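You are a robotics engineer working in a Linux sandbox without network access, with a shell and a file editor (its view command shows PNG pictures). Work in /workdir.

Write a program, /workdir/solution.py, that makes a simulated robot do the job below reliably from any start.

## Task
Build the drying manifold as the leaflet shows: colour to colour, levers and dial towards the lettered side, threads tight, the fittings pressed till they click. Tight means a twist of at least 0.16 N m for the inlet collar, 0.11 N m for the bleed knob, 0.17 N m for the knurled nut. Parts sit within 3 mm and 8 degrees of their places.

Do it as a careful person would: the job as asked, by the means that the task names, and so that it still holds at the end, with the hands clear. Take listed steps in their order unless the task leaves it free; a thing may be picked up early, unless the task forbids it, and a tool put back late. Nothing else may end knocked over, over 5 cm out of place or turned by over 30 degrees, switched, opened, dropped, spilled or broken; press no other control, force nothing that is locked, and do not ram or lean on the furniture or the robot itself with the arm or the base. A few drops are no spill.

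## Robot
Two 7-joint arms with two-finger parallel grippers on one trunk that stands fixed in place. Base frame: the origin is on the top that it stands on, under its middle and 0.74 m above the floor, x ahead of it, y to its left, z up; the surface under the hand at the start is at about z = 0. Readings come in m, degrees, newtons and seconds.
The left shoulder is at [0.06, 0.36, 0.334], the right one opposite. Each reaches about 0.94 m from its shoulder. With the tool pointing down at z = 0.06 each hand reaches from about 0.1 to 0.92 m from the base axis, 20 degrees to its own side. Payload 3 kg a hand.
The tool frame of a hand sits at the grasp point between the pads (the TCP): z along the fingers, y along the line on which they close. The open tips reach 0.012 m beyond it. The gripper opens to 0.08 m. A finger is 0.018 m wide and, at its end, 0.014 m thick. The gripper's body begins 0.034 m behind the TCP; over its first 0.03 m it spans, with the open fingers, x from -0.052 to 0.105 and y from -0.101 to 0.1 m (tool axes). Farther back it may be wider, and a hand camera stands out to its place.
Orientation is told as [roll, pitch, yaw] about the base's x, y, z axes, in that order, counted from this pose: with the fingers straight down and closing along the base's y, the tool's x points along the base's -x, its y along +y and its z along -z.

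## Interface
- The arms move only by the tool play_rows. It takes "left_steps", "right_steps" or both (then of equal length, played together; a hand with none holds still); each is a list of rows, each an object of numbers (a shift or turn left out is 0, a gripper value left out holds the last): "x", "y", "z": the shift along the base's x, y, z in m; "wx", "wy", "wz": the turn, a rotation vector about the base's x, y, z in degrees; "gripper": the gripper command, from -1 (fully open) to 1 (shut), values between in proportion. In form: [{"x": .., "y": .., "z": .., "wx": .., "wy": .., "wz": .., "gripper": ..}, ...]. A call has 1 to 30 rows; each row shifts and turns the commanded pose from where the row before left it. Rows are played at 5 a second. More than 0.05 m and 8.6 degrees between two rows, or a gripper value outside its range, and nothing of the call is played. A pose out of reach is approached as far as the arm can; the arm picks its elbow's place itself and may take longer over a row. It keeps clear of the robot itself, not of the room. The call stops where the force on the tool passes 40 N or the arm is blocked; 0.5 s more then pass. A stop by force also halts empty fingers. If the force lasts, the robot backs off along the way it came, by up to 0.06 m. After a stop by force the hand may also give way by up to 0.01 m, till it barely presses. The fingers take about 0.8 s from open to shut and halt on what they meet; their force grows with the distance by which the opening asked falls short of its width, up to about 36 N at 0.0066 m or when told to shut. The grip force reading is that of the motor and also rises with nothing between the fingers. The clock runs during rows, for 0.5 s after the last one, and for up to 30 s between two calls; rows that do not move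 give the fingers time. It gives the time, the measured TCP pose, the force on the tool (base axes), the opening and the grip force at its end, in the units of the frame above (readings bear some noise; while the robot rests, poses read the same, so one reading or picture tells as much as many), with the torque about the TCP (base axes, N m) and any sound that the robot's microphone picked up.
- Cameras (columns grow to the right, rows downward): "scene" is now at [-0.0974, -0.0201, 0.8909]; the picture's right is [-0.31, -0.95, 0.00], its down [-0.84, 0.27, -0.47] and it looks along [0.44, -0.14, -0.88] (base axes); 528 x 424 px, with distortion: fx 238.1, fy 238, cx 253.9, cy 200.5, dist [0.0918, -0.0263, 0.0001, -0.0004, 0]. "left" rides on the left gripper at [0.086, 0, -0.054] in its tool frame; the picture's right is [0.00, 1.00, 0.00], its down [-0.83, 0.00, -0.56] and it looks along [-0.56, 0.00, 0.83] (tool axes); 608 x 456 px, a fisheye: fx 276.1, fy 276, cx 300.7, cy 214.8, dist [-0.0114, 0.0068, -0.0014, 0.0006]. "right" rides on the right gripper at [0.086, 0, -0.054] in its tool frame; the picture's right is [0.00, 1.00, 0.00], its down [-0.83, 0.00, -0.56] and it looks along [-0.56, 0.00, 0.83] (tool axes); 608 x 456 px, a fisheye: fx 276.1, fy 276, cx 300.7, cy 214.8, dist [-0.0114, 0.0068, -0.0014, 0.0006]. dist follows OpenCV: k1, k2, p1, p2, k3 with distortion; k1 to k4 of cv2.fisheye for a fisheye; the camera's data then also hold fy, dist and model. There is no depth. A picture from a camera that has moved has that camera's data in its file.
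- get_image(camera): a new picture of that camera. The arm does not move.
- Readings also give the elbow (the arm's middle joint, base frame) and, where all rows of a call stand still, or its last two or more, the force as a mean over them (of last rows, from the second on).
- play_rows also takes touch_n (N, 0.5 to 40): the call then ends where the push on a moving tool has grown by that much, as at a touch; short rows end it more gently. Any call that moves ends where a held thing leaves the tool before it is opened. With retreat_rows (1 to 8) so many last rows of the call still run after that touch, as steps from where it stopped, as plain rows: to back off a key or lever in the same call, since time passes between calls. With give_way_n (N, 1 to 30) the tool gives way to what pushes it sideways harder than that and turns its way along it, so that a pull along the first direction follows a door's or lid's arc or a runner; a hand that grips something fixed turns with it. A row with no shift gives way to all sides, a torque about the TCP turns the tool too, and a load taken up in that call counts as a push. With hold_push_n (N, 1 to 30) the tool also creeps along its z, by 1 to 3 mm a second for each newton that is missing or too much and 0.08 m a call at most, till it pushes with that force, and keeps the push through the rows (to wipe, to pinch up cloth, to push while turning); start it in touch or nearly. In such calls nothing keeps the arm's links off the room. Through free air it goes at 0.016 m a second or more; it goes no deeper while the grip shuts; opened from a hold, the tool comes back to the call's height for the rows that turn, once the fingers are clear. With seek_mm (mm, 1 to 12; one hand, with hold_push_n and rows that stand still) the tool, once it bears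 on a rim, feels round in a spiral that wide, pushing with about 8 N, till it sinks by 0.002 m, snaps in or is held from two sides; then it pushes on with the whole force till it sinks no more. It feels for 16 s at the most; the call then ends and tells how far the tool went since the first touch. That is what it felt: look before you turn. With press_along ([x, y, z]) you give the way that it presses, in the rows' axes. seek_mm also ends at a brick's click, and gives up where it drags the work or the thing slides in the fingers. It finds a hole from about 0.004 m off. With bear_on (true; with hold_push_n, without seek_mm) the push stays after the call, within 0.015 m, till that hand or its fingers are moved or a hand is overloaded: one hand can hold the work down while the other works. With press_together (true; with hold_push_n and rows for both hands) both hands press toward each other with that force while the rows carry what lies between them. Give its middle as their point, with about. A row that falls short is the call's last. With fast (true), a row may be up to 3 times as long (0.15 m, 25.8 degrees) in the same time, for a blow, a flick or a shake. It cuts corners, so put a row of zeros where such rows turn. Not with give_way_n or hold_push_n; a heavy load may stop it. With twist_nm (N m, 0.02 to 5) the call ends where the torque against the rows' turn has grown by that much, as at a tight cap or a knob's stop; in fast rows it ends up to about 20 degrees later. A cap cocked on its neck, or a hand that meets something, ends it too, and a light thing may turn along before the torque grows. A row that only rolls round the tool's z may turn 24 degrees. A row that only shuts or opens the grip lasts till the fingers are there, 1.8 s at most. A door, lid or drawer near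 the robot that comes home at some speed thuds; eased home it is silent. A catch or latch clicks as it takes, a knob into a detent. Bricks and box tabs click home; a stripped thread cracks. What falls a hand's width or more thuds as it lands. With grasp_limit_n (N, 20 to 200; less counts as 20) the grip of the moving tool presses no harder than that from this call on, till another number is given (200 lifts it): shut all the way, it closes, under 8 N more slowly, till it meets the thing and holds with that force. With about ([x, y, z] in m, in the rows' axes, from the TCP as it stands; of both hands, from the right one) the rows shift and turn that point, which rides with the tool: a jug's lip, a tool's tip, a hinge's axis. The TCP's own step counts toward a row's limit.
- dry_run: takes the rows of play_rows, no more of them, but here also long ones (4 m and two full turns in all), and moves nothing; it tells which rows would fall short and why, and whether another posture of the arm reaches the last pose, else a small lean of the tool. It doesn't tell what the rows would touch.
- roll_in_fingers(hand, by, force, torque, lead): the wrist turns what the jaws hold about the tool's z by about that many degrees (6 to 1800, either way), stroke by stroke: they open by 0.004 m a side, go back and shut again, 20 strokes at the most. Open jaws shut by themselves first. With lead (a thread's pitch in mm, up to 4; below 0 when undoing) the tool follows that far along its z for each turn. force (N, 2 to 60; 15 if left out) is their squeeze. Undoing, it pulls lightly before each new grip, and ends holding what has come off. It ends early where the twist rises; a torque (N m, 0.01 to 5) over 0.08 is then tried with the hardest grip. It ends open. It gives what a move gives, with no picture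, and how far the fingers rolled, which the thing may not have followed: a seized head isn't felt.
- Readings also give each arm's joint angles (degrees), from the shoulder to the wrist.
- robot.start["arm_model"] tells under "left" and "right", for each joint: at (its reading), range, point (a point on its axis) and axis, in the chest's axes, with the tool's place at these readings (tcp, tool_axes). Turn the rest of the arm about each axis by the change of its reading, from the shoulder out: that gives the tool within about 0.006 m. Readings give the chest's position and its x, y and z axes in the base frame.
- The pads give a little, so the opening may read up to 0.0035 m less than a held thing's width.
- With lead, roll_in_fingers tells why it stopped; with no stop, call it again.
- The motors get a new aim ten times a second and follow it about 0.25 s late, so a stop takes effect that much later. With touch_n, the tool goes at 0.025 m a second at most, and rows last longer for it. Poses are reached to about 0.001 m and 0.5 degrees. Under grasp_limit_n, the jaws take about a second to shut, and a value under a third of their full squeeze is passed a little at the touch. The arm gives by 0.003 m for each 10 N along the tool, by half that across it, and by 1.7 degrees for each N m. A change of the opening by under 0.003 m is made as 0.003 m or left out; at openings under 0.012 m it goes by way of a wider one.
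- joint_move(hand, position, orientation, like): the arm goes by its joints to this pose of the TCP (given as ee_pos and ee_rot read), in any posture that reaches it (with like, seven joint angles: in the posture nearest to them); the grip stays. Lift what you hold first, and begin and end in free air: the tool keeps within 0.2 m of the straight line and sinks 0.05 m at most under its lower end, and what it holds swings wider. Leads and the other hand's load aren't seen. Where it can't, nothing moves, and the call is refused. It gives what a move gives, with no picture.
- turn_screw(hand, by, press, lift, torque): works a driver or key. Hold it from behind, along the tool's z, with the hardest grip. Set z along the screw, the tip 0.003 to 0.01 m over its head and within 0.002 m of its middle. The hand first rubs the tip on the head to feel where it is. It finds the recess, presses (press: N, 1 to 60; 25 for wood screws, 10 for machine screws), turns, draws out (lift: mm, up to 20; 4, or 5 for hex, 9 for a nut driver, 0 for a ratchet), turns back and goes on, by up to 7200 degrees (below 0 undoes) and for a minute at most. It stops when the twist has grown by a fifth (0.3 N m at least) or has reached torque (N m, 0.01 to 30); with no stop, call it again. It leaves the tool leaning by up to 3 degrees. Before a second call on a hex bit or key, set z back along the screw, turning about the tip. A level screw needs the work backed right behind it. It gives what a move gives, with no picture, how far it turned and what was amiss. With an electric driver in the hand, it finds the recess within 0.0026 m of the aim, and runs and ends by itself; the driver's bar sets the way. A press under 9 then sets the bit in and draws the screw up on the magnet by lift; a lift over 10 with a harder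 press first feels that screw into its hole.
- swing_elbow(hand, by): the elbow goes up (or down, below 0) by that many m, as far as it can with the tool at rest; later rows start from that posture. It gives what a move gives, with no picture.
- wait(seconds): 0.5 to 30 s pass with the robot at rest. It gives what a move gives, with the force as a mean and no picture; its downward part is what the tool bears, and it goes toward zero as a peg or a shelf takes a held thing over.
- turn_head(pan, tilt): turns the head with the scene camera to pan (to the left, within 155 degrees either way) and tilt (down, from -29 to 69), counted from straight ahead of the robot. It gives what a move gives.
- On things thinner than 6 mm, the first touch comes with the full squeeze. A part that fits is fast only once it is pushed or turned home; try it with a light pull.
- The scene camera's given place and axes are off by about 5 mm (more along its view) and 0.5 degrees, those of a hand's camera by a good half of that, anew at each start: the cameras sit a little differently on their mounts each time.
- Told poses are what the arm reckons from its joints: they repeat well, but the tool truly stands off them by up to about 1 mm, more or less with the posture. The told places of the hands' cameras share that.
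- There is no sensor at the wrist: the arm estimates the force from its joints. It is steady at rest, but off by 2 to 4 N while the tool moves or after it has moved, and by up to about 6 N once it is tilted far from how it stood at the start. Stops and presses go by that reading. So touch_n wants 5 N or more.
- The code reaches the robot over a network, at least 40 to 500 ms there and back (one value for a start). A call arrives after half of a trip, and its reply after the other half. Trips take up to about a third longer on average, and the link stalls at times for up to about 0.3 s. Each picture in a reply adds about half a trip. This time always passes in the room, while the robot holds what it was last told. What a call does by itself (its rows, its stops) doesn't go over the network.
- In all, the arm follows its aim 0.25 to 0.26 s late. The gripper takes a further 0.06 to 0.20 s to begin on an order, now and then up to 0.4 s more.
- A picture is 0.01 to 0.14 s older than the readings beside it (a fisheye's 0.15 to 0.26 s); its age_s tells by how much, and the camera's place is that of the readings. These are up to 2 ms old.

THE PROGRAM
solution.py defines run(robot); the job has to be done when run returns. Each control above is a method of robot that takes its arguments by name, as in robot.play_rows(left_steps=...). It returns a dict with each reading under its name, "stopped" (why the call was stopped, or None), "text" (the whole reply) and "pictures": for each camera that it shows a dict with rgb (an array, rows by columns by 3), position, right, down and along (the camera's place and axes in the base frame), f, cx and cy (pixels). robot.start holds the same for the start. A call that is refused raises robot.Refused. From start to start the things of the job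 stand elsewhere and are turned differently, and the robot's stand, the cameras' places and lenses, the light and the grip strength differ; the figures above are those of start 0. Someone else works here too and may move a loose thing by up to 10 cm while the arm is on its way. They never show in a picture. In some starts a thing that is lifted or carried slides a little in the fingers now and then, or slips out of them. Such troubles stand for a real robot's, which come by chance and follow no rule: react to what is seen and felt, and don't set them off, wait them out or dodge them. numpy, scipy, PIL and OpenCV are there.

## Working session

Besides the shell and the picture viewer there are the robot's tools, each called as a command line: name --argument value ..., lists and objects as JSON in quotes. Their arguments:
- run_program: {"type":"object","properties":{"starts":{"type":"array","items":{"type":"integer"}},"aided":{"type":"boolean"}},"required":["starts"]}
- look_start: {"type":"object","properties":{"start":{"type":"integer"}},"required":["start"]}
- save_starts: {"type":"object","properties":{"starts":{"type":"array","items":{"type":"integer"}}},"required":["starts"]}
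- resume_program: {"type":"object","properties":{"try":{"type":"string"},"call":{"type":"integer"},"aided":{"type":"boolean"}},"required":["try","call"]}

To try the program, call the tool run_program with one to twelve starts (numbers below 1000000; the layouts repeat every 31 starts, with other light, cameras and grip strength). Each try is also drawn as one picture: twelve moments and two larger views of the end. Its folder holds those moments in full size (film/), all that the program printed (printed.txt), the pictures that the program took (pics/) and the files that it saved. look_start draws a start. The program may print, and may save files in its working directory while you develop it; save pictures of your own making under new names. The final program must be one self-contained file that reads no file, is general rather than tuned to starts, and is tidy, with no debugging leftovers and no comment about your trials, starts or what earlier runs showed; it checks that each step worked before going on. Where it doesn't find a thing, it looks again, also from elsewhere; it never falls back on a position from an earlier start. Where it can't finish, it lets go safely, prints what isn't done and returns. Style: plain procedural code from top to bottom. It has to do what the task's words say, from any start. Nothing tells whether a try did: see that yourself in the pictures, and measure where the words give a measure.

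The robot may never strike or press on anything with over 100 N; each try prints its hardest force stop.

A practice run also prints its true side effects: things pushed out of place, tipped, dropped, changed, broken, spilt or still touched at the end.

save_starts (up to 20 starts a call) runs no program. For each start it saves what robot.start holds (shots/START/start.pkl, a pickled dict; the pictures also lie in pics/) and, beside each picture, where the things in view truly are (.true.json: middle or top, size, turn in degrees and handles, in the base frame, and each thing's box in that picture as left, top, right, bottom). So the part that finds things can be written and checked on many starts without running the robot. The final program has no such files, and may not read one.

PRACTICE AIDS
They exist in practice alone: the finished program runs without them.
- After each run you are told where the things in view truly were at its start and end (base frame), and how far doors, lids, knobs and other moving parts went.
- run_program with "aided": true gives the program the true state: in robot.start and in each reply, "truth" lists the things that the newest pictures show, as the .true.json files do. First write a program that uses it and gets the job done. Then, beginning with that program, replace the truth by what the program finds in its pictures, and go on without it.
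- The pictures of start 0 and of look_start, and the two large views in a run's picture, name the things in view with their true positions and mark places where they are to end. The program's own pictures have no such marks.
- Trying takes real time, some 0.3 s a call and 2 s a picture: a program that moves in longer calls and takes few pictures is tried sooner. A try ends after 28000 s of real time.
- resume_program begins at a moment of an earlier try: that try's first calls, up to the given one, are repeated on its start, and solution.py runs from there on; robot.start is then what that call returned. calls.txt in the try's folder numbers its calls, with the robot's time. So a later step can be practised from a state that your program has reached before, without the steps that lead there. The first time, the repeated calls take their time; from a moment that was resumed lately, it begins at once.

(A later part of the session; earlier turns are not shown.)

run_program --starts '[99,106,109,110,111,112,113,114,116,117,119,123]' --aided true

```text
start 99: the program ran to its end; ended at 1133 s after 455 calls; force stops 0; side effects: none; picture: runs/026_start99/film.png
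truly, at the start (base frame, m): manifold block middle [0.405, -0.28, 0.04], turned -90.0 degrees; pleated filter middle [0.587, 0.009, 0.021], turned 100.0 degrees; hanging eye middle [0.266, -0.346, 0.037], turned 173.0 degrees; inlet collar middle [0.473, 0.005, 0.034], turned -90.0 degrees; knurled nut middle [0.241, -0.503, 0.019], turned -15.0 degrees; knurled nut middle [0.144, -0.435, 0.01], turned 110.0 degrees; bleed knob middle [0.338, -0.574, 0.026], turned -90.0 degrees; pressure gauge middle [0.498, -0.489, 0.018], turned 95.0 degrees; blanking stopper middle [0.235, 0.003, 0.019], turned 114.0 degrees; blanking stopper middle [0.545, -0.044, 0.01], turned 50.0 degrees; red valve middle [0.261, -0.052, 0.017], turned 43.0 degrees; blue valve middle [0.465, -0.092, 0.017], turned -72.0 degrees; yellow valve middle [0.271, -0.253, 0.017], turned -71.0 degrees; green valve middle [0.389, -0.094, 0.036], turned -90.0 degrees; red hose tail middle [0.393, -0.574, 0.035], turned -90.0 degrees; blue hose tail middle [0.338, -0.47, 0.035], turned -90.0 degrees
truly, at the end (base frame, m): manifold block middle [0.407, -0.278, 0.04], turned -90.0 degrees; pleated filter middle [0.435, -0.165, 0.054], turned 105.0 degrees; hanging eye middle [0.435, -0.271, 0.077], turned 90.0 degrees; inlet collar middle [0.435, -0.166, 0.074], turned -84.0 degrees; knurled nut middle [0.189, 0.086, 0.01], turned -16.0 degrees; knurled nut middle [0.144, -0.435, 0.01], turned 110.0 degrees; bleed knob middle [0.339, -0.572, 0.026], turned -90.0 degrees; pressure gauge middle [0.499, -0.488, 0.018], turned 95.0 degrees; blanking stopper middle [0.235, 0.007, 0.019], turned 148.0 degrees; blanking stopper middle [0.293, 0.003, 0.019], turned 93.0 degrees; red valve middle [0.264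, -0.05, 0.017], turned 43.0 degrees; blue valve middle [0.467, -0.091, 0.017], turned -71.0 degrees; yellow valve middle [0.272, -0.251, 0.017], turned -71.0 degrees; green valve middle [0.391, -0.093, 0.036], turned -90.0 degrees; red hose tail middle [0.394, -0.573, 0.035], turned -90.0 degrees; blue hose tail middle [0.339, -0.468, 0.035], turned -90.0 degrees
collar: the fingers did not close on it
nut: out of reach
nut: out of reach
nut: out of reach
nut: out of reach
nut: no hand can get at it
nut: no hand can get at it
nut: no hand can get at it
Not done: nut, nut, knob, gauge, stopper, stopper, red valve, blue valve, yellow valve, green valve, red tail, blue tail, yellow tail, green tail

start 106: the program ran to its end; ended at 4413 s after 2481 calls; force stops 2, the hardest at 40 N; side effects: mf valve green is still touched; picture: runs/026_start106/film.png
truly, at the start (base frame, m): manifold block middle [0.405, -0.28, 0.04], turned -90.0 degrees; pleated filter middle [0.57, -0.005, 0.021], turned 4.0 degrees; hanging eye middle [0.258, -0.28, 0.037], turned -90.0 degrees; inlet collar middle [0.473, 0.005, 0.034], turned -90.0 degrees; knurled nut middle [0.202, -0.497, 0.019], turned -175.0 degrees; knurled nut middle [0.251, -0.405, 0.019], turned -75.0 degrees; bleed knob middle [0.338, -0.574, 0.026], turned -90.0 degrees; pressure gauge middle [0.393, -0.522, 0.045], turned -90.0 degrees; blanking stopper middle [0.296, -0.039, 0.019], turned -55.0 degrees; blanking stopper middle [0.494, -0.058, 0.019], turned 176.0 degrees; red valve middle [0.268, -0.09, 0.017], turned 69.0 degrees; blue valve middle [0.389, 0.01, 0.036], turned -90.0 degrees; yellow valve middle [0.221, 0.006, 0.017], turned 105.0 degrees; green valve middle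 [0.542, 0.028, 0.008], turned -1.0 degrees; red hose tail middle [0.428, -0.493, 0.017], turned -169.0 degrees; blue hose tail middle [0.439, -0.572, 0.017], turned -89.0 degrees
truly, at the end (base frame, m): manifold block middle [0.405, -0.275, 0.04], turned -92.0 degrees; inlet collar middle [0.436, -0.164, 0.074], turned -79.0 degrees; blanking stopper middle [0.365, -0.346, 0.05], turned 46.0 degrees; red valve middle [0.366, -0.154, 0.06], turned -92.0 degrees; blue valve middle [0.365, -0.202, 0.06], turned -90.0 degrees; yellow valve middle [0.362, -0.298, 0.06], turned -90.0 degrees; green valve middle [0.26, -0.096, 0.019], turned 101.0 degrees; red hose tail middle [0.181, 0.116, 0.009], turned -76.0 degrees; yellow hose tail middle [0.244, -0.039, 0.018], turned 105.0 degrees; drying manifold parts board middle [0.363, -0.278, 0.013], turned -90.0 degrees; yellow t-shirt middle [0.345, 0.139, 0.023], its own corners (two of the hem, then the upper outer ends) [[0.308, 0.165, 0.001], [0.374, 0.159, 0.001], [0.442, 0.163, 0.001], [0.204, 0.076, 0.001]], the middle of its top edge [0.41, 0.123, 0.019], 25% lying open; drying manifold leaflet middle [0.63, -0.28, 0.133], turned -90.0 degrees; folded teal t-shirt middle [0.577, 0.158, 0.031], turned 91.0 degrees; folded teal t-shirt middle [0.583, 0.153, 0.01], turned 89.0 degrees
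knob: the fingers did not close on it
green valve: no hand can get at it
green valve: no hand can get at it
green valve: no hand can get at it
green valve: no hand can get at it
green valve: no hand can get at it

start 109: the program ran to its end; ended at 2907 s after 1467 calls; force stops 1, the hardest at 40 N; side effects: none; picture: runs/026_start109/film.png
truly, at the start (base frame, m): manifold block middle [0.405, -0.18, 0.04], turned -90.0 degrees; pleated filter middle [0.5, -0.041, 0.03], turned 0.0 degrees; hanging eye middle [0.308, -0.197, 0.037], turned -91.0 degrees; inlet collar middle [0.473, 0.105, 0.034], turned -90.0 degrees; knurled nut middle [0.24, -0.173, 0.019], turned -155.0 degrees; knurled nut middle [0.147, -0.13, 0.01], turned -171.0 degrees; bleed knob middle [0.452, -0.482, 0.022], turned 157.0 degrees; pressure gauge middle [0.474, -0.419, 0.018], turned 95.0 degrees; blanking stopper middle [0.221, 0.085, 0.019], turned 161.0 degrees; blanking stopper middle [0.436, 0.021, 0.019], turned 122.0 degrees; red valve middle [0.276, -0.005, 0.017], turned -4.0 degrees; blue valve middle [0.504, -0.12, 0.017], turned -75.0 degrees; yellow valve middle [0.31, -0.077, 0.017], turned 114.0 degrees; green valve middle [0.389, 0.006, 0.036], turned -90.0 degrees; red hose tail middle [0.393, -0.474, 0.035], turned -90.0 degrees; blue hose tail middle [0.508, -0.248, 0.018], turned -111.0 degrees
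truly, at the end (base frame, m): manifold block middle [0.408, -0.174, 0.04], turned -91.0 degrees; pleated filter middle [0.439, -0.062, 0.054], turned -3.0 degrees; hanging eye middle [0.436, -0.167, 0.077], turned -91.0 degrees; inlet collar middle [0.438, -0.062, 0.074], turned -80.0 degrees; knurled nut middle [0.437, -0.124, 0.064], turned 85.0 degrees; knurled nut middle [0.435, -0.208, 0.064], turned 77.0 degrees; bleed knob middle [0.433, -0.3, 0.05], turned -150.0 degrees; pressure gauge middle [0.434, -0.252, 0.069], turned -92.0 degrees; blanking stopper middle [0.37, -0.149, 0.05], turned -83.0 degrees; blanking stopper middle [0.368, -0.245, 0.05], turned -169.0 degrees; red valve middle [0.369, -0.053, 0.06], turned -88.0 degrees; blue valve middle [0.368, -0.101, 0.06], turned -89.0 degrees; yellow valve middle [0.365, -0.197, 0.06], turned -90.0 degrees; green valve middle [0.363, -0.292, 0.06], turned -94.0 degrees; red hose tail middle [0.373, -0.052, 0.094], turned -89.0 degrees; blue hose tail middle [0.372, -0.101, 0.094], turned 11.0 degrees
collar: the fingers did not close on it
collar: the fingers did not close on it
knob: the fingers did not close on it
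blue tail: the other hand did not close on it
The manifold is built.

start 110: the program ran to its end; ended at 3403 s after 1665 calls; force stops 0; side effects: none; picture: runs/026_start110/film.png
truly, at the start (base frame, m): manifold block middle [0.373, -0.173, 0.04], turned 92.0 degrees; pleated filter middle [0.493, -0.005, 0.03], turned -8.0 degrees; hanging eye middle [0.251, -0.46, 0.037], turned -135.0 degrees; inlet collar middle [0.473, 0.105, 0.034], turned -90.0 degrees; knurled nut middle [0.246, -0.13, 0.019], turned -104.0 degrees; knurled nut middle [0.136, -0.118, 0.01], turned -126.0 degrees; bleed knob middle [0.467, -0.373, 0.022], turned -36.0 degrees; pressure gauge middle [0.481, -0.468, 0.018], turned 142.0 degrees; blanking stopper middle [0.26, 0.094, 0.019], turned 136.0 degrees; blanking stopper middle [0.546, 0.11, 0.01], turned -14.0 degrees; red valve middle [0.256, -0.229, 0.017], turned -169.0 degrees; blue valve middle [0.544, 0.068, 0.01], turned 175.0 degrees; yellow valve middle [0.266, -0.079, 0.017], turned -7.0 degrees; green valve middle [0.389, 0.006, 0.036], turned -90.0 degrees; red hose tail middle [0.422, -0.461, 0.017], turned -169.0 degrees; blue hose tail middle [0.465, -0.268, 0.017], turned 121.0 degrees
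truly, at the end (base frame, m): manifold block middle [0.369, -0.17, 0.04], turned 93.0 degrees; pleated filter middle [0.348, -0.283, 0.054], turned -2.0 degrees; hanging eye middle [0.341, -0.179, 0.077], turned -87.0 degrees; inlet collar middle [0.347, -0.283, 0.074], turned -100.0 degrees; knurled nut middle [0.344, -0.221, 0.064], turned -128.0 degrees; knurled nut middle [0.34, -0.137, 0.064], turned 126.0 degrees; bleed knob middle [0.335, -0.046, 0.05], turned -24.0 degrees; pressure gauge middle [0.337, -0.093, 0.069], turned 93.0 degrees; blanking stopper middle [0.404, -0.096, 0.05], turned -124.0 degrees; blanking stopper middle [0.409, -0.192, 0.05], turned -86.0 degrees; red valve middle [0.418, -0.288, 0.06], turned 92.0 degrees; blue valve middle [0.415, -0.24, 0.06], turned 91.0 degrees; yellow valve middle [0.41, -0.144, 0.06], turned 92.0 degrees; green valve middle [0.405, -0.048, 0.06], turned 92.0 degrees; red hose tail middle [0.414, -0.288, 0.094], turned 106.0 degrees; blue hose tail middle [0.411, -0.239, 0.094], turned -101.0 degrees
knob: the fingers did not close on it
knob: the fingers did not close on it
red valve: out of reach
red tail: the other hand did not close on it
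The manifold is built.

start 111: the program ran to its end; ended at 2788 s after 1413 calls; force stops 0; side effects: none; picture: runs/026_start111/film.png
truly, at the start (base frame, m): manifold block middle [0.405, -0.18, 0.04], turned -90.0 degrees; pleated filter middle [0.618, 0.085, 0.021], turned 99.0 degrees; hanging eye middle [0.262, -0.12, 0.037], turned 71.0 degrees; inlet collar middle [0.473, 0.105, 0.034], turned -90.0 degrees; knurled nut middle [0.247, -0.341, 0.019], turned 146.0 degrees; knurled nut middle [0.243, -0.257, 0.019], turned -19.0 degrees; bleed knob middle [0.338, -0.474, 0.026], turned -90.0 degrees; pressure gauge middle [0.438, -0.462, 0.018], turned 1.0 degrees; blanking stopper middle [0.223, 0.098, 0.019], turned -158.0 degrees; blanking stopper middle [0.477, 0.003, 0.019], turned 143.0 degrees; red valve middle [0.282, 0.014, 0.017], turned 62.0 degrees; blue valve middle [0.389, 0.11, 0.036], turned -90.0 degrees; yellow valve middle [0.296, 0.099, 0.018], turned -10.0 degrees; green valve middle [0.442, 0.024, 0.017], turned 19.0 degrees; red hose tail middle [0.45, -0.359, 0.018], turned -32.0 degrees; blue hose tail middle [0.338, -0.37, 0.035], turned -90.0 degrees
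truly, at the end (base frame, m): manifold block middle [0.406, -0.177, 0.04], turned -90.0 degrees; pleated filter middle [0.433, -0.064, 0.054], turned 101.0 degrees; hanging eye middle [0.435, -0.168, 0.077], turned 90.0 degrees; inlet collar middle [0.433, -0.064, 0.074], turned -42.0 degrees; knurled nut middle [0.434, -0.21, 0.064], turned 46.0 degrees; knurled nut middle [0.434, -0.126, 0.064], turned -64.0 degrees; bleed knob middle [0.435, -0.302, 0.05], turned 175.0 degrees; pressure gauge middle [0.434, -0.254, 0.069], turned -90.0 degrees; blanking stopper middle [0.368, -0.153, 0.05], turned -102.0 degrees; blanking stopper middle [0.368, -0.249, 0.05], turned -83.0 degrees; red valve middle [0.364, -0.057, 0.06], turned -89.0 degrees; blue valve middle [0.364, -0.105, 0.06], turned -87.0 degrees; yellow valve middle [0.364, -0.2, 0.06], turned -91.0 degrees; green valve middle [0.365, -0.297, 0.06], turned -88.0 degrees; red hose tail middle [0.369, -0.057, 0.094], turned -93.0 degrees; blue hose tail middle [0.368, -0.104, 0.094], turned -89.0 degrees
yellow tail: out of reach
The manifold is built.

start 112: the program ran to its end; ended at 2937 s after 1386 calls; force stops 0; side effects: none; picture: runs/026_start112/film.png
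truly, at the start (base frame, m): manifold block middle [0.405, 0.02, 0.04], turned -90.0 degrees; pleated filter middle [0.486, 0.32, 0.03], turned -173.0 degrees; hanging eye middle [0.292, -0.267, 0.037], turned 86.0 degrees; inlet collar middle [0.594, 0.286, 0.025], turned -57.0 degrees; knurled nut middle [0.122, -0.074, 0.01], turned 91.0 degrees; knurled nut middle [0.255, 0.041, 0.019], turned 29.0 degrees; bleed knob middle [0.489, -0.251, 0.022], turned -177.0 degrees; pressure gauge middle [0.474, -0.18, 0.018], turned 127.0 degrees; blanking stopper middle [0.271, 0.148, 0.019], turned 107.0 degrees; blanking stopper middle [0.499, 0.242, 0.019], turned -179.0 degrees; red valve middle [0.295, 0.099, 0.017], turned 86.0 degrees; blue valve middle [0.459, 0.265, 0.017], turned 171.0 degrees; yellow valve middle [0.236, 0.278, 0.017], turned -114.0 degrees; green valve middle [0.429, 0.199, 0.018], turned 158.0 degrees; red hose tail middle [0.425, -0.25, 0.017], turned 170.0 degrees; blue hose tail middle [0.338, -0.17, 0.035], turned -90.0 degrees
truly, at the end (base frame, m): manifold block middle [0.406, 0.022, 0.04], turned -90.0 degrees; hanging eye middle [0.434, 0.03, 0.077], turned -90.0 degrees; inlet collar middle [0.434, 0.133, 0.074], turned -3.0 degrees; knurled nut middle [0.434, -0.013, 0.064], turned -36.0 degrees; knurled nut middle [0.434, 0.071, 0.064], turned 23.0 degrees; bleed knob middle [0.433, -0.105, 0.05], turned -162.0 degrees; pressure gauge middle [0.433, -0.057, 0.069], turned -90.0 degrees; blanking stopper middle [0.367, -0.05, 0.05], turned -107.0 degrees; blanking stopper middle [0.368, 0.046, 0.05], turned -133.0 degrees; red valve middle [0.364, 0.142, 0.06], turned -87.0 degrees; blue valve middle [0.364, 0.094, 0.06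], turned -89.0 degrees; yellow valve middle [0.364, -0.002, 0.06], turned -90.0 degrees; green valve middle [0.363, -0.098, 0.06], turned -91.0 degrees; red hose tail middle [0.368, 0.142, 0.094], turned -36.0 degrees; blue hose tail middle [0.369, 0.094, 0.094], turned -90.0 degrees; yellow hose tail middle [0.369, -0.003, 0.094], turned -79.0 degrees
knob: the fingers did not close on it
knob: the fingers did not close on it
red tail: out of reach
red valve: the fingers did not close on it
The manifold is built.

start 113: the program ran to its end; ended at 3567 s after 1560 calls; force stops 0; side effects: none; picture: runs/026_start113/film.png
truly, at the start (base frame, m): manifold block middle [0.405, -0.18, 0.04], turned -90.0 degrees; pleated filter middle [0.478, 0.025, 0.03], turned -90.0 degrees; hanging eye middle [0.258, -0.18, 0.037], turned -90.0 degrees; inlet collar middle [0.635, 0.08, 0.025], turned 90.0 degrees; knurled nut middle [0.153, -0.129, 0.01], turned 39.0 degrees; knurled nut middle [0.2, -0.402, 0.019], turned 50.0 degrees; bleed knob middle [0.44, -0.375, 0.022], turned 111.0 degrees; pressure gauge middle [0.458, -0.461, 0.018], turned 17.0 degrees; blanking stopper middle [0.254, -0.009, 0.019], turned 109.0 degrees; blanking stopper middle [0.433, 0.033, 0.019], turned 79.0 degrees; red valve middle [0.29, 0.113, 0.017], turned -20.0 degrees; blue valve middle [0.441, 0.12, 0.017], turned -22.0 degrees; yellow valve middle [0.303, -0.143, 0.017], turned -101.0 degrees; green valve middle [0.389, 0.006, 0.036], turned -90.0 degrees; red hose tail middle [0.503, -0.367, 0.018], turned 156.0 degrees; blue hose tail middle [0.426, -0.457, 0.018], turned 74.0 degrees
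truly, at the end (base frame, m): manifold block middle [0.403, -0.176, 0.04], turned -91.0 degrees; pleated filter middle [0.433, -0.065, 0.054], turned -91.0 degrees; hanging eye middle [0.431, -0.169, 0.077], turned -92.0 degrees; inlet collar middle [0.433, -0.065, 0.074], turned 49.0 degrees; knurled nut middle [0.432, -0.127, 0.064], turned -81.0 degrees; knurled nut middle [0.43, -0.211, 0.064], turned -45.0 degrees; bleed knob middle [0.428, -0.303, 0.05], turned 122.0 degrees; pressure gauge middle [0.429, -0.255, 0.069], turned -91.0 degrees; blanking stopper middle [0.365, -0.151, 0.05], turned -83.0 degrees; blanking stopper middle [0.363, -0.247, 0.05], turned -79.0 degrees; red valve middle [0.363, -0.055, 0.06], turned -91.0 degrees; blue valve middle [0.362, -0.103, 0.06], turned -90.0 degrees; yellow valve middle [0.36, -0.199, 0.06], turned -91.0 degrees; green valve middle [0.359, -0.295, 0.06], turned -92.0 degrees; red hose tail middle [0.368, -0.055, 0.094], turned -127.0 degrees; blue hose tail middle [0.366, -0.103, 0.094], turned 28.0 degrees
green tail: it is no longer there
knob: the fingers did not close on it
The manifold is built.

start 114: the program ran to its end; ended at 3410 s after 1496 calls; force stops 0; side effects: none; picture: runs/026_start114/film.png
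truly, at the start (base frame, m): manifold block middle [0.405, -0.03, 0.04], turned -90.0 degrees; pleated filter middle [0.478, 0.175, 0.03], turned -90.0 degrees; hanging eye middle [0.265, -0.073, 0.037], turned 96.0 degrees; inlet collar middle [0.473, 0.255, 0.034], turned -90.0 degrees; knurled nut middle [0.144, -0.068, 0.01], turned -162.0 degrees; knurled nut middle [0.236, -0.168, 0.019], turned -131.0 degrees; bleed knob middle [0.472, -0.226, 0.022], turned 1.0 degrees; pressure gauge middle [0.441, -0.319, 0.018], turned -44.0 degrees; blanking stopper middle [0.309, -0.03, 0.019], turned -179.0 degrees; blanking stopper middle [0.493, 0.011, 0.019], turned -166.0 degrees; red valve middle [0.301, 0.083, 0.017], turned -178.0 degrees; blue valve middle [0.389, 0.26, 0.036], turned -90.0 degrees; yellow valve middle [0.293, 0.183, 0.019], turned 18.0 degrees; green valve middle [0.553, 0.245, 0.008], turned -50.0 degrees; red hose tail middle [0.435, -0.233, 0.017], turned 61.0 degrees; blue hose tail middle [0.503, -0.263, 0.017], turned 150.0 degrees
truly, at the end (base frame, m): manifold block middle [0.405, -0.026, 0.04], turned -90.0 degrees; hanging eye middle [0.433, -0.017, 0.077], turned 90.0 degrees; inlet collar middle [0.433, 0.086, 0.074], turned -81.0 degrees; knurled nut middle [0.433, -0.06, 0.064], turned 86.0 degrees; knurled nut middle [0.433, 0.024, 0.064], turned 113.0 degrees; bleed knob middle [0.433, -0.152, 0.05], turned -5.0 degrees; pressure gauge middle [0.433, -0.104, 0.069], turned -90.0 degrees; blanking stopper middle [0.367, -0.002, 0.05], turned -81.0 degrees; blanking stopper middle [0.367, -0.098, 0.05], turned -81.0 degrees; red valve middle [0.363, 0.095, 0.06], turned -90.0 degrees; blue valve middle [0.363, 0.046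, 0.06], turned -89.0 degrees; yellow valve middle [0.363, -0.05, 0.06], turned -90.0 degrees; green valve middle [0.363, -0.145, 0.06], turned -89.0 degrees; red hose tail middle [0.367, 0.095, 0.094], turned 129.0 degrees; blue hose tail middle [0.368, 0.046, 0.094], turned -58.0 degrees; yellow hose tail middle [0.367, -0.05, 0.094], turned -147.0 degrees
green valve: the fingers did not close on it
knob: the fingers did not close on it
red tail: stopped on the way
The manifold is built.

start 116: the program ran to its end; ended at 1255 s after 4573 calls; force stops 0; side effects: none; picture: runs/026_start116/film.png
truly, at the start (base frame, m): manifold block middle [0.405, -0.18, 0.04], turned -90.0 degrees; pleated filter middle [0.478, 0.025, 0.03], turned -90.0 degrees; hanging eye middle [0.279, -0.325, 0.037], turned 55.0 degrees; inlet collar middle [0.525, 0.097, 0.034], turned -105.0 degrees; knurled nut middle [0.212, -0.195, 0.019], turned 110.0 degrees; knurled nut middle [0.205, -0.35, 0.019], turned 47.0 degrees; bleed knob middle [0.44, -0.457, 0.022], turned -48.0 degrees; pressure gauge middle [0.487, -0.479, 0.018], turned 115.0 degrees; blanking stopper middle [0.316, -0.2, 0.019], turned 170.0 degrees; blanking stopper middle [0.428, 0.051, 0.019], turned 105.0 degrees; red valve middle [0.243, 0.059, 0.017], turned -78.0 degrees; blue valve middle [0.389, 0.11, 0.036], turned -90.0 degrees; yellow valve middle [0.28, -0.058, 0.017], turned 54.0 degrees; green valve middle [0.389, 0.006, 0.036], turned -90.0 degrees; red hose tail middle [0.429, -0.381, 0.017], turned 154.0 degrees; blue hose tail middle [0.493, -0.109, 0.017], turned 87.0 degrees
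truly, at the end (base frame, m): manifold block middle [0.405, -0.18, 0.04], turned -90.0 degrees; hanging eye middle [0.434, -0.173, 0.077], turned -90.0 degrees; inlet collar middle [0.433, -0.068, 0.074], turned -96.0 degrees; knurled nut middle [0.433, -0.13, 0.064], turned 4.0 degrees; knurled nut middle [0.255, 0.0, 0.019], turned 137.0 degrees; bleed knob middle [0.44, -0.458, 0.022], turned -49.0 degrees; pressure gauge middle [0.487, -0.48, 0.018], turned 115.0 degrees; blanking stopper middle [0.316, -0.201, 0.019], turned 170.0 degrees; blanking stopper middle [0.429, 0.051, 0.019], turned 104.0 degrees; red valve middle [0.243, 0.058, 0.017], turned -77.0 degrees; blue valve middle [0.39, 0.109, 0.036], turned -90.0 degrees; yellow valve middle [0.281, -0.059, 0.017], turned 55.0 degrees; green valve middle [0.39, 0.005, 0.036], turned -90.0 degrees; red hose tail middle [0.447, -0.39, 0.018], turned -26.0 degrees; blue hose tail middle [0.494, -0.11, 0.018], turned 87.0 degrees; yellow hose tail middle [0.487, -0.405, 0.018], turned -180.0 degrees
nut: the arm cannot rise
nut: the arm cannot rise
nut: the arm cannot rise
nut: the arm cannot rise
nut: the arm cannot rise
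nut: the arm cannot rise
nut: the arm cannot rise
letting go: the arm cannot rise
letting go: the arm cannot rise
letting go: the arm cannot rise
letting go: the arm cannot rise
letting go: the arm cannot rise
letting go: the arm cannot rise
letting go: the arm cannot rise
Not done: nut, knob, gauge, stopper, stopper, red valve, blue valve, yellow valve, green valve, red tail, blue tail, yellow tail, green tail

start 117: the program ran to its end; ended at 2778 s after 1364 calls; force stops 0; side effects: none; picture: runs/026_start117/film.png
truly, at the start (base frame, m): manifold block middle [0.405, -0.18, 0.04], turned -90.0 degrees; pleated filter middle [0.45, 0.006, 0.03], turned 12.0 degrees; hanging eye middle [0.297, -0.283, 0.037], turned -100.0 degrees; inlet collar middle [0.473, 0.105, 0.034], turned -90.0 degrees; knurled nut middle [0.228, -0.282, 0.019], turned 177.0 degrees; knurled nut middle [0.213, -0.196, 0.019], turned -150.0 degrees; bleed knob middle [0.48, -0.394, 0.022], turned -85.0 degrees; pressure gauge middle [0.393, -0.422, 0.045], turned -90.0 degrees; blanking stopper middle [0.268, -0.01, 0.019], turned -87.0 degrees; blanking stopper middle [0.393, 0.058, 0.026], turned -90.0 degrees; red valve middle [0.233, 0.056, 0.017], turned 138.0 degrees; blue valve middle [0.389, 0.11, 0.036], turned -90.0 degrees; yellow valve middle [0.282, 0.083, 0.017], turned 108.0 degrees; green valve middle [0.389, 0.006, 0.036], turned -90.0 degrees; red hose tail middle [0.485, -0.464, 0.018], turned 138.0 degrees; blue hose tail middle [0.338, -0.37, 0.035], turned -90.0 degrees
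truly, at the end (base frame, m): manifold block middle [0.403, -0.177, 0.04], turned -90.0 degrees; hanging eye middle [0.43, -0.171, 0.077], turned 90.0 degrees; inlet collar middle [0.431, -0.066, 0.074], turned -83.0 degrees; knurled nut middle [0.431, -0.128, 0.064], turned -93.0 degrees; knurled nut middle [0.43, -0.212, 0.064], turned 113.0 degrees; bleed knob middle [0.43, -0.304, 0.05], turned -77.0 degrees; pressure gauge middle [0.43, -0.256, 0.069], turned -91.0 degrees; blanking stopper middle [0.365, -0.153, 0.05], turned -99.0 degrees; blanking stopper middle [0.364, -0.249, 0.05], turned -50.0 degrees; red valve middle [0.362, -0.058, 0.06], turned -86.0 degrees; blue valve middle [0.361, -0.106, 0.06], turned -92.0 degrees; yellow valve middle [0.361, -0.201, 0.06], turned -91.0 degrees; green valve middle [0.36, -0.297, 0.06], turned -92.0 degrees; red hose tail middle [0.367, -0.059, 0.094], turned -47.0 degrees; blue hose tail middle [0.365, -0.108, 0.094], turned -91.0 degrees; yellow hose tail middle [0.364, -0.202, 0.094], turned -80.0 degrees
eye: it left the fingers
nut: it left the fingers
knob: the fingers did not close on it
red valve: it does not face the lettered side
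blue valve: it does not face the lettered side
The manifold is built.

start 119: the program ran to its end; ended at 3034 s after 1375 calls; force stops 0; side effects: none; picture: runs/026_start119/film.png
truly, at the start (base frame, m): manifold block middle [0.405, -0.18, 0.04], turned -90.0 degrees; pleated filter middle [0.593, 0.105, 0.021], turned 149.0 degrees; hanging eye middle [0.267, -0.268, 0.037], turned 49.0 degrees; inlet collar middle [0.473, 0.105, 0.034], turned -90.0 degrees; knurled nut middle [0.19, -0.206, 0.019], turned -163.0 degrees; knurled nut middle [0.245, -0.142, 0.019], turned -47.0 degrees; bleed knob middle [0.449, -0.414, 0.022], turned 23.0 degrees; pressure gauge middle [0.454, -0.359, 0.018], turned 43.0 degrees; blanking stopper middle [0.272, 0.052, 0.019], turned 124.0 degrees; blanking stopper middle [0.393, 0.058, 0.026], turned -90.0 degrees; red valve middle [0.233, 0.084, 0.017], turned 1.0 degrees; blue valve middle [0.447, 0.0, 0.017], turned -143.0 degrees; yellow valve middle [0.286, 0.108, 0.017], turned 161.0 degrees; green valve middle [0.389, 0.006, 0.036], turned -90.0 degrees; red hose tail middle [0.345, -0.511, 0.009], turned 174.0 degrees; blue hose tail middle [0.505, -0.341, 0.018], turned -80.0 degrees
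truly, at the end (base frame, m): manifold block middle [0.405, -0.176, 0.04], turned -90.0 degrees; pleated filter middle [0.434, -0.065, 0.054], turned -166.0 degrees; hanging eye middle [0.434, -0.168, 0.077], turned 90.0 degrees; inlet collar middle [0.433, -0.064, 0.074], turned -93.0 degrees; knurled nut middle [0.433, -0.21, 0.064], turned 17.0 degrees; knurled nut middle [0.433, -0.126, 0.064], turned 124.0 degrees; bleed knob middle [0.434, -0.302, 0.05], turned 75.0 degrees; pressure gauge middle [0.434, -0.254, 0.069], turned -90.0 degrees; blanking stopper middle [0.367, -0.152, 0.05], turned -75.0 degrees; blanking stopper middle [0.368, -0.248, 0.05], turned -49.0 degrees; red valve middle [0.364, -0.056, 0.06], turned -90.0 degrees; blue valve middle [0.364, -0.104, 0.06], turned -89.0 degrees; yellow valve middle [0.363, -0.2, 0.06], turned -90.0 degrees; green valve middle [0.364, -0.296, 0.06], turned -90.0 degrees; red hose tail middle [0.368, -0.056, 0.094], turned 76.0 degrees; blue hose tail middle [0.368, -0.104, 0.094], turned -13.0 degrees
yellow tail: no hand can get at it
yellow tail: no hand can get at it
The manifold is built.

start 123: the program ran to its end; ended at 3389 s after 1666 calls; force stops 0; side effects: none; picture: runs/026_start123/film.png
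truly, at the start (base frame, m): manifold block middle [0.405, -0.18, 0.04], turned -90.0 degrees; pleated filter middle [0.478, 0.025, 0.03], turned -90.0 degrees; hanging eye middle [0.257, -0.154, 0.037], turned 139.0 degrees; inlet collar middle [0.473, 0.105, 0.034], turned -90.0 degrees; knurled nut middle [0.211, 0.006, 0.019], turned -138.0 degrees; knurled nut middle [0.175, -0.247, 0.01], turned 60.0 degrees; bleed knob middle [0.496, -0.282, 0.022], turned -174.0 degrees; pressure gauge middle [0.393, -0.422, 0.045], turned -90.0 degrees; blanking stopper middle [0.279, 0.078, 0.019], turned -176.0 degrees; blanking stopper middle [0.43, 0.003, 0.019], turned -7.0 degrees; red valve middle [0.228, 0.101, 0.017], turned -80.0 degrees; blue valve middle [0.546, 0.077, 0.008], turned 0.0 degrees; yellow valve middle [0.27, -0.07, 0.017], turned 139.0 degrees; green valve middle [0.502, -0.145, 0.017], turned 109.0 degrees; red hose tail middle [0.428, -0.378, 0.017], turned -157.0 degrees; blue hose tail middle [0.428, -0.471, 0.017], turned 170.0 degrees
truly, at the end (base frame, m): manifold block middle [0.403, -0.175, 0.04], turned -92.0 degrees; pleated filter middle [0.434, -0.063, 0.054], turned -84.0 degrees; hanging eye middle [0.432, -0.169, 0.077], turned -92.0 degrees; inlet collar middle [0.434, -0.064, 0.074], turned -85.0 degrees; knurled nut middle [0.43, -0.21, 0.064], turned 10.0 degrees; knurled nut middle [0.433, -0.126, 0.064], turned 128.0 degrees; bleed knob middle [0.428, -0.302, 0.05], turned 180.0 degrees; pressure gauge middle [0.429, -0.254, 0.069], turned -91.0 degrees; blanking stopper middle [0.366, -0.15, 0.05], turned -14.0 degrees; blanking stopper middle [0.363, -0.246, 0.05], turned -60.0 degrees; red valve middle [0.365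, -0.055, 0.06], turned -88.0 degrees; blue valve middle [0.363, -0.102, 0.06], turned -90.0 degrees; yellow valve middle [0.361, -0.198, 0.06], turned -93.0 degrees; green valve middle [0.358, -0.294, 0.06], turned -89.0 degrees; red hose tail middle [0.369, -0.055, 0.094], turned -119.0 degrees; blue hose tail middle [0.368, -0.103, 0.094], turned -3.0 degrees
red tail: the fingers did not close on it
collar: the fingers did not close on it
collar: the fingers did not close on it
knob: the fingers did not close on it
stopper: the fingers did not close on it
blue valve: it does not face the lettered side
The manifold is built.
```

```bash
cd /workdir; for s in 109 110 112 113 114 117 123 106; do echo "### $s"; python dev/lg.py 026_start$s | grep -B4 "knob: the fing\|collar: the fing" | cut -c1-330; done
```

```text
### 109
 #220 l hp7 p[433.8 -68.2 102.2] f[-2.3, 3.2, 5.9] w32.9
 entered rise 5.2
 #221 l hp4, give_way_n: 4 p[433.8 -68.2 102.2] f[-1.3, -0.1, 3.3] w32.9
   tw 101 102 101 103 102
!! collar: the fingers did not close on it
--
 #262 l row 3: touch p[434.5 -69.8 97.1] f[-1.4, -0.8, 1.4] w42.7
 taken pic48 w32.8
 #265 l row 5: touch p[434.8 -69.1 97.3] f[-1.2, -1.3, 1.0] w32.8
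 #266 l hp4, give_way_n: 4 p[434.8 -69.1 97.2] f[-2.1, -0.2, 3.6] w32.8
!! collar: the fingers did not close on it
--
 #671 r hp8, seek4 row 10: sank, the right: [-0.0027, -0.0022, -0.0028] p[433.4 -305.5 71.8] f[1.2, 0.2, 0.3] w24.8
 entered rise 8.3
 #672 r hp4, give_way_n: 4 p[433.4 -305.5 71.8] f[0.2, 0.6, 3.3] w24.8
   tw 64 64 64 65 65 63
!! knob: the fingers did not close on it
### 110
 #771 r hp8, seek4 row 10: sank, the right: [-0.0036, -0.0003, -0.0027] p[339.8 -50. 72.3] f[1.1, -1.8, 0.6] w24.8
 entered rise 9.0
 #772 r hp4, give_way_n: 4 p[339.8 -49.9 72.3] f[0.5, -2.3, 3.7] w24.8
   tw 64 63 64 64 65 64 65 64 64
!! knob: the fingers did not close on it
--
 taken pic86 w24.8
 #826 r row 3: touch p[339.6 -45.8 64.8] f[0.6, -0.6, 0.8] w24.8
 #827 r hp4, give_way_n: 4 p[339.6 -45.8 64.8] f[-0.2, -1.6, 4.1] w24.8
   tw 64 63 66
!! knob: the fingers did not close on it
### 112
 #577 r hp8, seek4 row 10: sank, the right: [-0.0007, -0.0024, -0.0026] p[433.3 -104.2 72.4] f[0.5, -0.4, 0.4] w24.8
 entered rise 9.3
 #578 r hp4, give_way_n: 4 p[433.3 -104.2 72.4] f[0.2, -0.8, 3.2] w24.8
   tw 64 64 63 64 64
!! knob: the fingers did not close on it
--
 taken pic62 w24.8
 #619 r row 3: touch p[430.3 -102.5 70.6] f[-0.5, -0.7, 1.3] w24.8
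 #620 r hp4, give_way_n: 4 p[430.3 -102.5 70.6] f[-1.4, -1.1, 4.6] w24.8
   tw 64 64 64
!! knob: the fingers did not close on it
### 113
 #702 r hp7 p[433.9 -304.7 71.5] f[-2.1, -0.1, 5.1] w24.9
 entered rise 9.5
 #703 r hp4, give_way_n: 4 p[433.9 -304.7 71.5] f[-1.7, 0.3, 4.9] w24.9
   tw 63 64 64 62T6 64 64 64 64T5 64 64 63 64 64 64 64 63 64 63
!! knob: the fingers did not close on it
### 114
 #516 r hp7 p[434. -152.8 72.7] f[-1.6, -3.3, 6.9] w24.6
 entered rise 8.8
 #517 r hp4, give_way_n: 4 p[434. -152.8 72.7] f[-0.7, 0.0, 3.6] w24.6
   tw 64 65 64 65
!! knob: the fingers did not close on it
### 117
 #609 r hp8, seek4 row 10: sank, the right: [-0.0011, -0.0028, -0.0028] p[430.7 -306.4 71.4] f[-1.3, 3.6, -0.5] w24.8
 entered rise 8.9
 #610 r hp4, give_way_n: 4 p[430.7 -306.4 71.4] f[-2.1, 3.0, 3.0] w24.8
   tw 64 63 64 64 64 64 64 65 64 64 64 64
!! knob: the fingers did not close on it
### 123
 #348 l hp7 p[433.3 -68.3 102.5] f[-1.0, 3.4, 4.8] w33.3
 entered rise 5.3
 #349 l hp4, give_way_n: 4 p[433.3 -68.3 102.5] f[-0.3, 2.6, 3.2] w33.3
   tw 102 102 102 103
!! collar: the fingers did not close on it
--
 #386 l row 2: touch p[435.4 -69.1 97.8] f[0.9, 1.3, 1.1] w43.3
 taken pic71 w33.5
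 #389 l row 5: touch p[435.8 -68.7 97.9] f[0.7, 1.3, -0.1] w33.5
 #390 l hp4, give_way_n: 4 p[435.8 -68.7 97.9] f[-0.2, 2.3, 3.0] w33.5
!! collar: the fingers did not close on it
--
 #836 r hp7 p[432.4 -303.5 72.1] f[-3.1, -3.7, 7.5] w24.9
 entered rise 8.4
 #837 r hp4, give_way_n: 4 p[432.4 -303.6 72.1] f[-1.8, -3.0, 2.9] w24.9
   tw 63 64 64 64 64
!! knob: the fingers did not close on it
### 106
 #577 r hp7 p[435.4 -404.9 71.7] f[-2.8, -0.6, 5.5] w24.8
 entered rise 8.0
 #578 r hp4, give_way_n: 4 p[435.4 -404.9 71.7] f[-2.9, -0.3, 5.6] w24.8
   tw 64 65 64 65 64 64 65 65 64 65
!! knob: the fingers did not close on it
```

```bash
cd /workdir && ls runs/026_start114 | head -30 | tr '\n' ' '; grep -n "#51[0-9]\|#52[0-9]\|#53[0-9]\|!! knob" runs/026_start114/log.txt | cut -c1-420 | head -24; sed -n 528,534p runs/026_start114/calls.txt | cut -c1-400
```

```text
calls.txt ck_1003.pkl ck_101.pkl ck_1033.pkl ck_1061.pkl ck_1129.pkl ck_1137.pkl ck_1266.pkl ck_1310.pkl ck_1318.pkl ck_1384.pkl ck_1412.pkl ck_1448.pkl ck_174.pkl ck_200.pkl ck_352.pkl ck_45.pkl ck_492.pkl ck_539.pkl ck_626.pkl ck_677.pkl ck_686.pkl ck_73.pkl ck_750.pkl ck_756.pkl ck_823.pkl ck_829.pkl ck_895.pkl ck_924.pkl ck_931.pkl 183:   #515 play_rows r  {'stopped': "stopped in row 6 (right hand): the force on the tool changed by as much as was asked; the commanded pose now lies on the row's line, as far along as the tool got", 'stopped in row 6 (right hand)': "the force on the tool changed by as much as was asked; the commanded pose now lies on the row's line, as far along as the tool got"} p[ 434.  -152.8   72.7] f[0.4, 0.4, 1.0] m0.12 w24.
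184:   #516 play_rows r {'hold_push_n': 7} {} p[ 434.  -152.8   72.7] f[-1.6, -3.3, 6.9] m0.11 w24.6
186:   #517 play_rows r {'hold_push_n': 4, 'give_way_n': 4} {} p[ 434.  -152.8   72.7] f[-0.7, 0.0, 3.6] m0.14 w24.6
187:   #522 play_rows r {'twist_nm': 0.3} {} p[ 434.1 -153.3   63.6] f[-2.4, -0.7, 0.5] m0.11 w25.0
188:   #525 play_rows r {'twist_nm': 0.3} {} p[ 434.5 -153.3   64.8] f[-2.3, -1.4, 1.4] m0.08 w25.0
189:   #528 play_rows r {'twist_nm': 0.3} {} p[ 435.4 -154.5   63.8] f[-2.1, -8.1, -1.9] m0.11 w25.3
190:   #531 play_rows r {'twist_nm': 0.3} {} p[ 435.5 -154.5   65.3] f[0.9, -10.0, 1.9] m-0.02 w25.0
191:!! knob: the fingers did not close on it
528 1128.8 s play_rows
529 1130.7 s play_rows
530 1133.8 s play_rows
531 1136.3 s play_rows
532 1138.2 s play_rows
533 1141.2 s play_rows
534 1142.7 s play_rows
```

```bash
cd /workdir && for s in 114 112 109; do python dev/lg.py 026_start$s -t -b | grep -A14 -B12 "knob: the fing" | cut -c1-200 | head -30; echo; done; python dev/lg.py 026_start109 -t -b | grep -A12 -B7 "collar: the fing" | cut -c1-200 | head -40
```

```text
 taken pic53 w24.6
 block [406.1 -28.] 0.2 [([0.405, -0.027, 0.04], -90.0)]
 regard before at [432.7 -151.1 118.3] tilt 0 err [0.7 -0.1 0.3] tt 0
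 regard after pic54 0.26 at [432.8 -151.1 118.3] tilt 0 err [0.8 -0.1 0.3] tt 0
 #515 r row 6: touch p[434. -152.8 72.7] f[0.4, 0.4, 1.0] m0.12 w24.6
 #516 r hp7 p[434. -152.8 72.7] f[-1.6, -3.3, 6.9] m0.11 w24.6
 entered rise 8.8
 #517 r hp4, give_way_n: 4 p[434. -152.8 72.7] f[-0.7, 0.0, 3.6] m0.14 w24.6
 #522 r twist_nm: 0.3 p[434.1 -153.3 63.6] f[-2.4, -0.7, 0.5] m0.11 w25.0
 #525 r twist_nm: 0.3 p[434.5 -153.3 64.8] f[-2.3, -1.4, 1.4] m0.08 w25.0
 #528 r twist_nm: 0.3 p[435.4 -154.5 63.8] f[-2.1, -8.1, -1.9] m0.11 w25.3
 #531 r twist_nm: 0.3 p[435.5 -154.5 65.3] f[0.9, -10.0, 1.9] m-0.02 w25.0
!! knob: the fingers did not close on it
 release rise 0.2
== mount 5 knob call 539 t 1154 real 1576
 regain knob askew 0.0 clicked False
 block [405.6 -25.7] 0.1 [([0.404, -0.025, 0.04], -90.0)]
 inspect pic56 0.53 rise 6.5 at [434. -150.3 56.9] tilt 0 err [1. 0.7 -0.1] tt 0
 take knob right top w26 o35 cost 0.0 lean 0
 taken pic57 w25.0
 #554 r row 3: touch p[433.2 -152.4 69.7] f[-0.8, 1.1, -0.7] m-0.01 w25.0
 #555 r hp4, give_way_n: 4 p[433.2 -152.4 69.7] f[-1.7, 0.2, 3.3] m-0.05 w25.0
 #560 r twist_nm: 0.3 p[433. -151.6 63.9] f[-2.1, 3.0, 0.2] m0.02 w25.0
 #563 r twist_nm: 0.3 row 6: the torque grew by the amount asked p[433.2 -151.8 63.8] f[0.2, 1.2, 0.0] m0.05 w25.0
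 #566 r twist_nm: 0.2 p[433.5 -151.6 64.2] f[0.4, 1.5, -0.2] m-0.03 w25.0
 #569 r twist_nm: 0.3 p[433. -151.9 64.4] f[-3.4, 4.5, -1.2] m0.15 w24.6
 #572 r twist_nm: 0.3 p[433.6 -151.6 63.9] f[1.6, 2.5, -0.9] m0.12 w25.0

 regard before at [434.8 -102. 118.] tilt 0 err [-1.2 -0. 0.] tt 1
 regard after pic59 0.15 at [434.9 -102. 118.2] tilt 0 err [-1.1 -0. 0.2] tt 1
 #575 r row 5: touch p[433.4 -102.2 74.8] f[-1.0, -0.9, 0.0] m0.07 w24.8
 #576 r hp7 p[433.7 -102. 74.8] f[-0.3, -2.2, 6.8] m0.07 w24.8
 #577 r hp8, seek4 row 10: sank, the right: [-0.0007, -0.0024, -0.0026] p[433.3 -104.2 72.4] f[0.5, -0.4, 0.4] m-0.02 w24.8
 entered rise 9.3
 #578 r hp4, give_way_n: 4 p[433.3 -104.2 72.4] f[0.2, -0.8, 3.2] m-0.04 w24.8
 #583 r twist_nm: 0.3 p[434.1 -104.2 63.7] f[1.1, 1.2, 1.0] m0.0 w25.2
 #586 r twist_nm: 0.3 p[434.1 -104.4 63.6] f[0.2, 0.2, -0.9] m-0.11 w25.2
 #589 r twist_nm: 0.3 p[433.4 -105.9 63.2] f[-0.9, -5.4, 0.6] m0.03 w25.2
 #592 r twist_nm: 0.3 p[434. -106.6 63.9] f[-1.6, -7.7, 1.3] m-0.02 w25.2
 #595 r twist_nm: 0.3 p[433.2 -104. 64.3] f[0.8, -10.9, 1.3] m-0.02 w24.8
!! knob: the fingers did not close on it
 release rise 0.6
== mount 5 knob call 603 t 1269 real 1770
 regain knob askew 0.0 clicked False
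 block [403. 24.5] 0.1 [([0.403, 0.025, 0.04], -90.0)]
 inspect pic61 0.75 rise 7.1 at [431.3 -100.1 57.3] tilt 0 err [0.3 0.9 0.3] tt 0
 take knob right top w26 o35 cost 0.0 lean 0
 taken pic62 w24.8
 #619 r row 3: touch p[430.3 -102.5 70.6] f[-0.5, -0.7, 1.3] m-0.03 w24.8
 #620 r hp4, give_way_n: 4 p[430.3 -102.5 70.6] f[-1.4, -1.1, 4.6] m-0.04 w24.8
 #625 r twist_nm: 0.3 p[429.3 -101.3 64.] f[-2.8, 1.2, 1.2] m-0.04 w24.8
 #628 r twist_nm: 0.3 p[429.4 -102. 64.4] f[-8.3, 7.1, 1.1] m-0.04 w24.8
 #631 r twist_nm: 0.3 p[429.4 -102.2 64.2] f[-9.9, 6.8, 1.3] m-0.01 w25.2
!! knob: the fingers did not close on it
 release rise -0.1
 #640 joint_move r hand: right, position: [0.33, -0.68, 0.33], orientation: [0, 0, -30], like: [-20.0, -25.0, -28.0, 142.0, -13.0, 61.0, -9.0] p[329.6 -679.9 330.] f[-1.9, -0.6, 1.2] m-0.03 w34.7
== mount 5 knob call 640 t 1347 real 1829
 regain knob askew 0.0 clicked False

 regard after pic71 0.24 at [434.3 -302.8 118.6] tilt 0 err [0.3 0.2 -0.4] tt 0
 #669 r row 5: touch p[435.6 -303. 74.9] f[0.4, -0.5, -1.2] m-0.2 w24.8
 #670 r hp7 p[436.1 -303. 74.8] f[-2.3, -1.0, 6.4] m-0.19 w24.8
 #671 r hp8, seek4 row 10: sank, the right: [-0.0027, -0.0022, -0.0028] p[433.4 -305.5 71.8] f[1.2, 0.2, 0.3] m-0.11 w24.8
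 entered rise 8.3
 #672 r hp4, give_way_n: 4 p[433.4 -305.5 71.8] f[0.2, 0.6, 3.3] m-0.11 w24.8
 #677 r twist_nm: 0.3 p[433. -304.4 63.6] f[1.4, 2.5, -2.8] m-0.26 w25.0
 #680 r twist_nm: 0.3 p[433. -304.1 64.1] f[-4.4, 6.6, -0.8] m-0.08 w25.0
 #683 r twist_nm: 0.3 p[432.8 -305.8 64.2] f[-2.3, 6.3, -3.8] m-0.25 w25.0
 #686 r twist_nm: 0.3 p[433.8 -308.1 64.7] f[0.5, -0.8, -1.2] m0.0 w25.0
 #689 r twist_nm: 0.3 p[432. -308.3 64.9] f[-1.7, -12.3, 0.1] m-0.4 w24.8
 #692 r twist_nm: 0.3 p[432.8 -305. 63.2] f[-4.5, -11.1, -0.4] m-0.24 w25.0
!! knob: the fingers did not close on it
 release rise 0.6
== mount 5 knob call 700 t 1368 real 1723
 regain knob askew 0.0 clicked False
 block [407. -174.] -1.0 [([0.406, -0.175, 0.04], -91.0)]
 inspect pic73 0.66 rise 5.4 at [432.6 -298.9 55.6] tilt 0 err [0.6 3.1 -0.4] tt 0
 take knob right top w26 o35 cost 0.0 lean 0
 taken pic74 w24.8
 #715 r row 3: touch p[432.4 -300.7 68.9] f[-0.4, -0.5, -2.3] m-0.34 w24.8
 #716 r hp4, give_way_n: 4 p[432.5 -300.7 68.8] f[-2.8, -0.8, 5.0] m-0.36 w24.8
 #721 r twist_nm: 0.3 p[433.7 -301.2 64.1] f[2.2, -3.2, -1.5] m-0.3 w24.8
 #724 r twist_nm: 0.3 p[433.3 -301.3 63.9] f[1.7, -5.6, -1.5] m-0.12 w24.7
 #727 r twist_nm: 0.3 p[432.1 -300.9 64.2] f[3.0, -8.4, -0.6] m-0.07 w24.8
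 #730 r twist_nm: 0.3 p[433.2 -300. 64.4] f[5.5, -4.6, -1.1] m-0.13 w24.8
 #733 r twist_nm: 0.3 p[432.6 -300.1 64.6] f[3.9, -4.8, -1.8] m-0.13 w24.8

 entered rise 5.2
 #221 l hp4, give_way_n: 4 p[433.8 -68.2 102.2] f[-1.3, -0.1, 3.3] m0.06 w32.9
 #226 l twist_nm: 0.3 p[432.9 -67.9 101.1] f[0.0, 3.6, -0.9] m0.13 w32.9
 #229 l twist_nm: 0.3 p[433.4 -68. 101.8] f[-3.8, 0.6, -0.3] m0.12 w32.9
 #232 l twist_nm: 0.3 p[432.9 -67.8 101.3] f[-4.1, 2.5, 0.8] m0.12 w32.9
 #235 l twist_nm: 0.3 p[432.8 -67.2 102.8] f[-4.0, 3.8, 0.9] m0.04 w32.9
 #238 l twist_nm: 0.3 p[433.9 -67.1 102.2] f[-2.3, 5.7, 0.3] m0.04 w32.8
!! collar: the fingers did not close on it
 release rise 1.3
== mount 1 collar call 246 t 554 real 933
 regain collar askew 0.0 clicked False
 block [406.2 -179.7] -0.4 [([0.406, -0.181, 0.04], -90.0)]
 inspect pic47 0.57 rise -0.7 at [435. -67.7 73.6] tilt 0 err [-0. 1.3 -3.4] tt 0
 take collar left top w34 o43 cost 0.0 lean 0
 #256 joint_move r hand: right, position: [0.33, -0.68, 0.33], orientation: [0, 0, -30], like: [-20.0, -25.0, -28.0, 142.0, -13.0, 61.0, -9.0] p[330. -680. 330.] f[0.8, -0.7, -0.7] m-0.22 w79.9
 #262 l row 3: touch p[434.5 -69.8 97.1] f[-1.4, -0.8, 1.4] m0.17 w42.7
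 taken pic48 w32.8
 #265 l row 5: touch p[434.8 -69.1 97.3] f[-1.2, -1.3, 1.0] m0.15 w32.8
 #266 l hp4, give_way_n: 4 p[434.8 -69.1 97.2] f[-2.1, -0.2, 3.6] m0.14 w32.8
!! collar: the fingers did not close on it
 release rise 0.0
 #280 joint_move l hand: left, position: [0.33, 0.68, 0.33], orientation: [0, 0, 30], like: [-20.0, -25.0, -28.0, 142.0, -13.0, 61.0, -9.0] p[330.1 680.1 329.8] f[-0.8, -0.8, -1.3] m0.09 w51.8
== mount 1 collar call 282 t 616 real 961
 regain collar askew 0.0 clicked False
 block [406.3 -179.5] -0.5 [([0.406, -0.181, 0.04], -90.0)]
 inspect pic50 0.55 rise -0.5 at [435.2 -67.6 73.8] tilt 0 err [0.2 1.4 -3.2] tt 0
 take collar left top w34 o43 cost 0.0 lean 0
 #292 joint_move r hand: right, position: [0.33, -0.68, 0.33], orientation: [0, 0, -30], like: [-20.0, -25.0, -28.0, 142.0, -13.0, 61.0, -9.0] p[330.3 -679.8 329.7] f[0.6, -0.4, -1.7] m-0.02 w79.9
 #299 l row 3: touch p[434.5 -68.9 96.9] f[-1.1, -2.4, 1.6] m0.07 w42.8
 taken pic51 w32.6
 #302 l row 4: touch p[434.7 -69.7 97.2] f[-0.1, -2.1, 0.1] m0.02 w32.6
 #303 l hp4, give_way_n: 4 p[434.8 -69.7 97.3] f[-1.8, -0.4, 4.9] m0.02 w32.6
```

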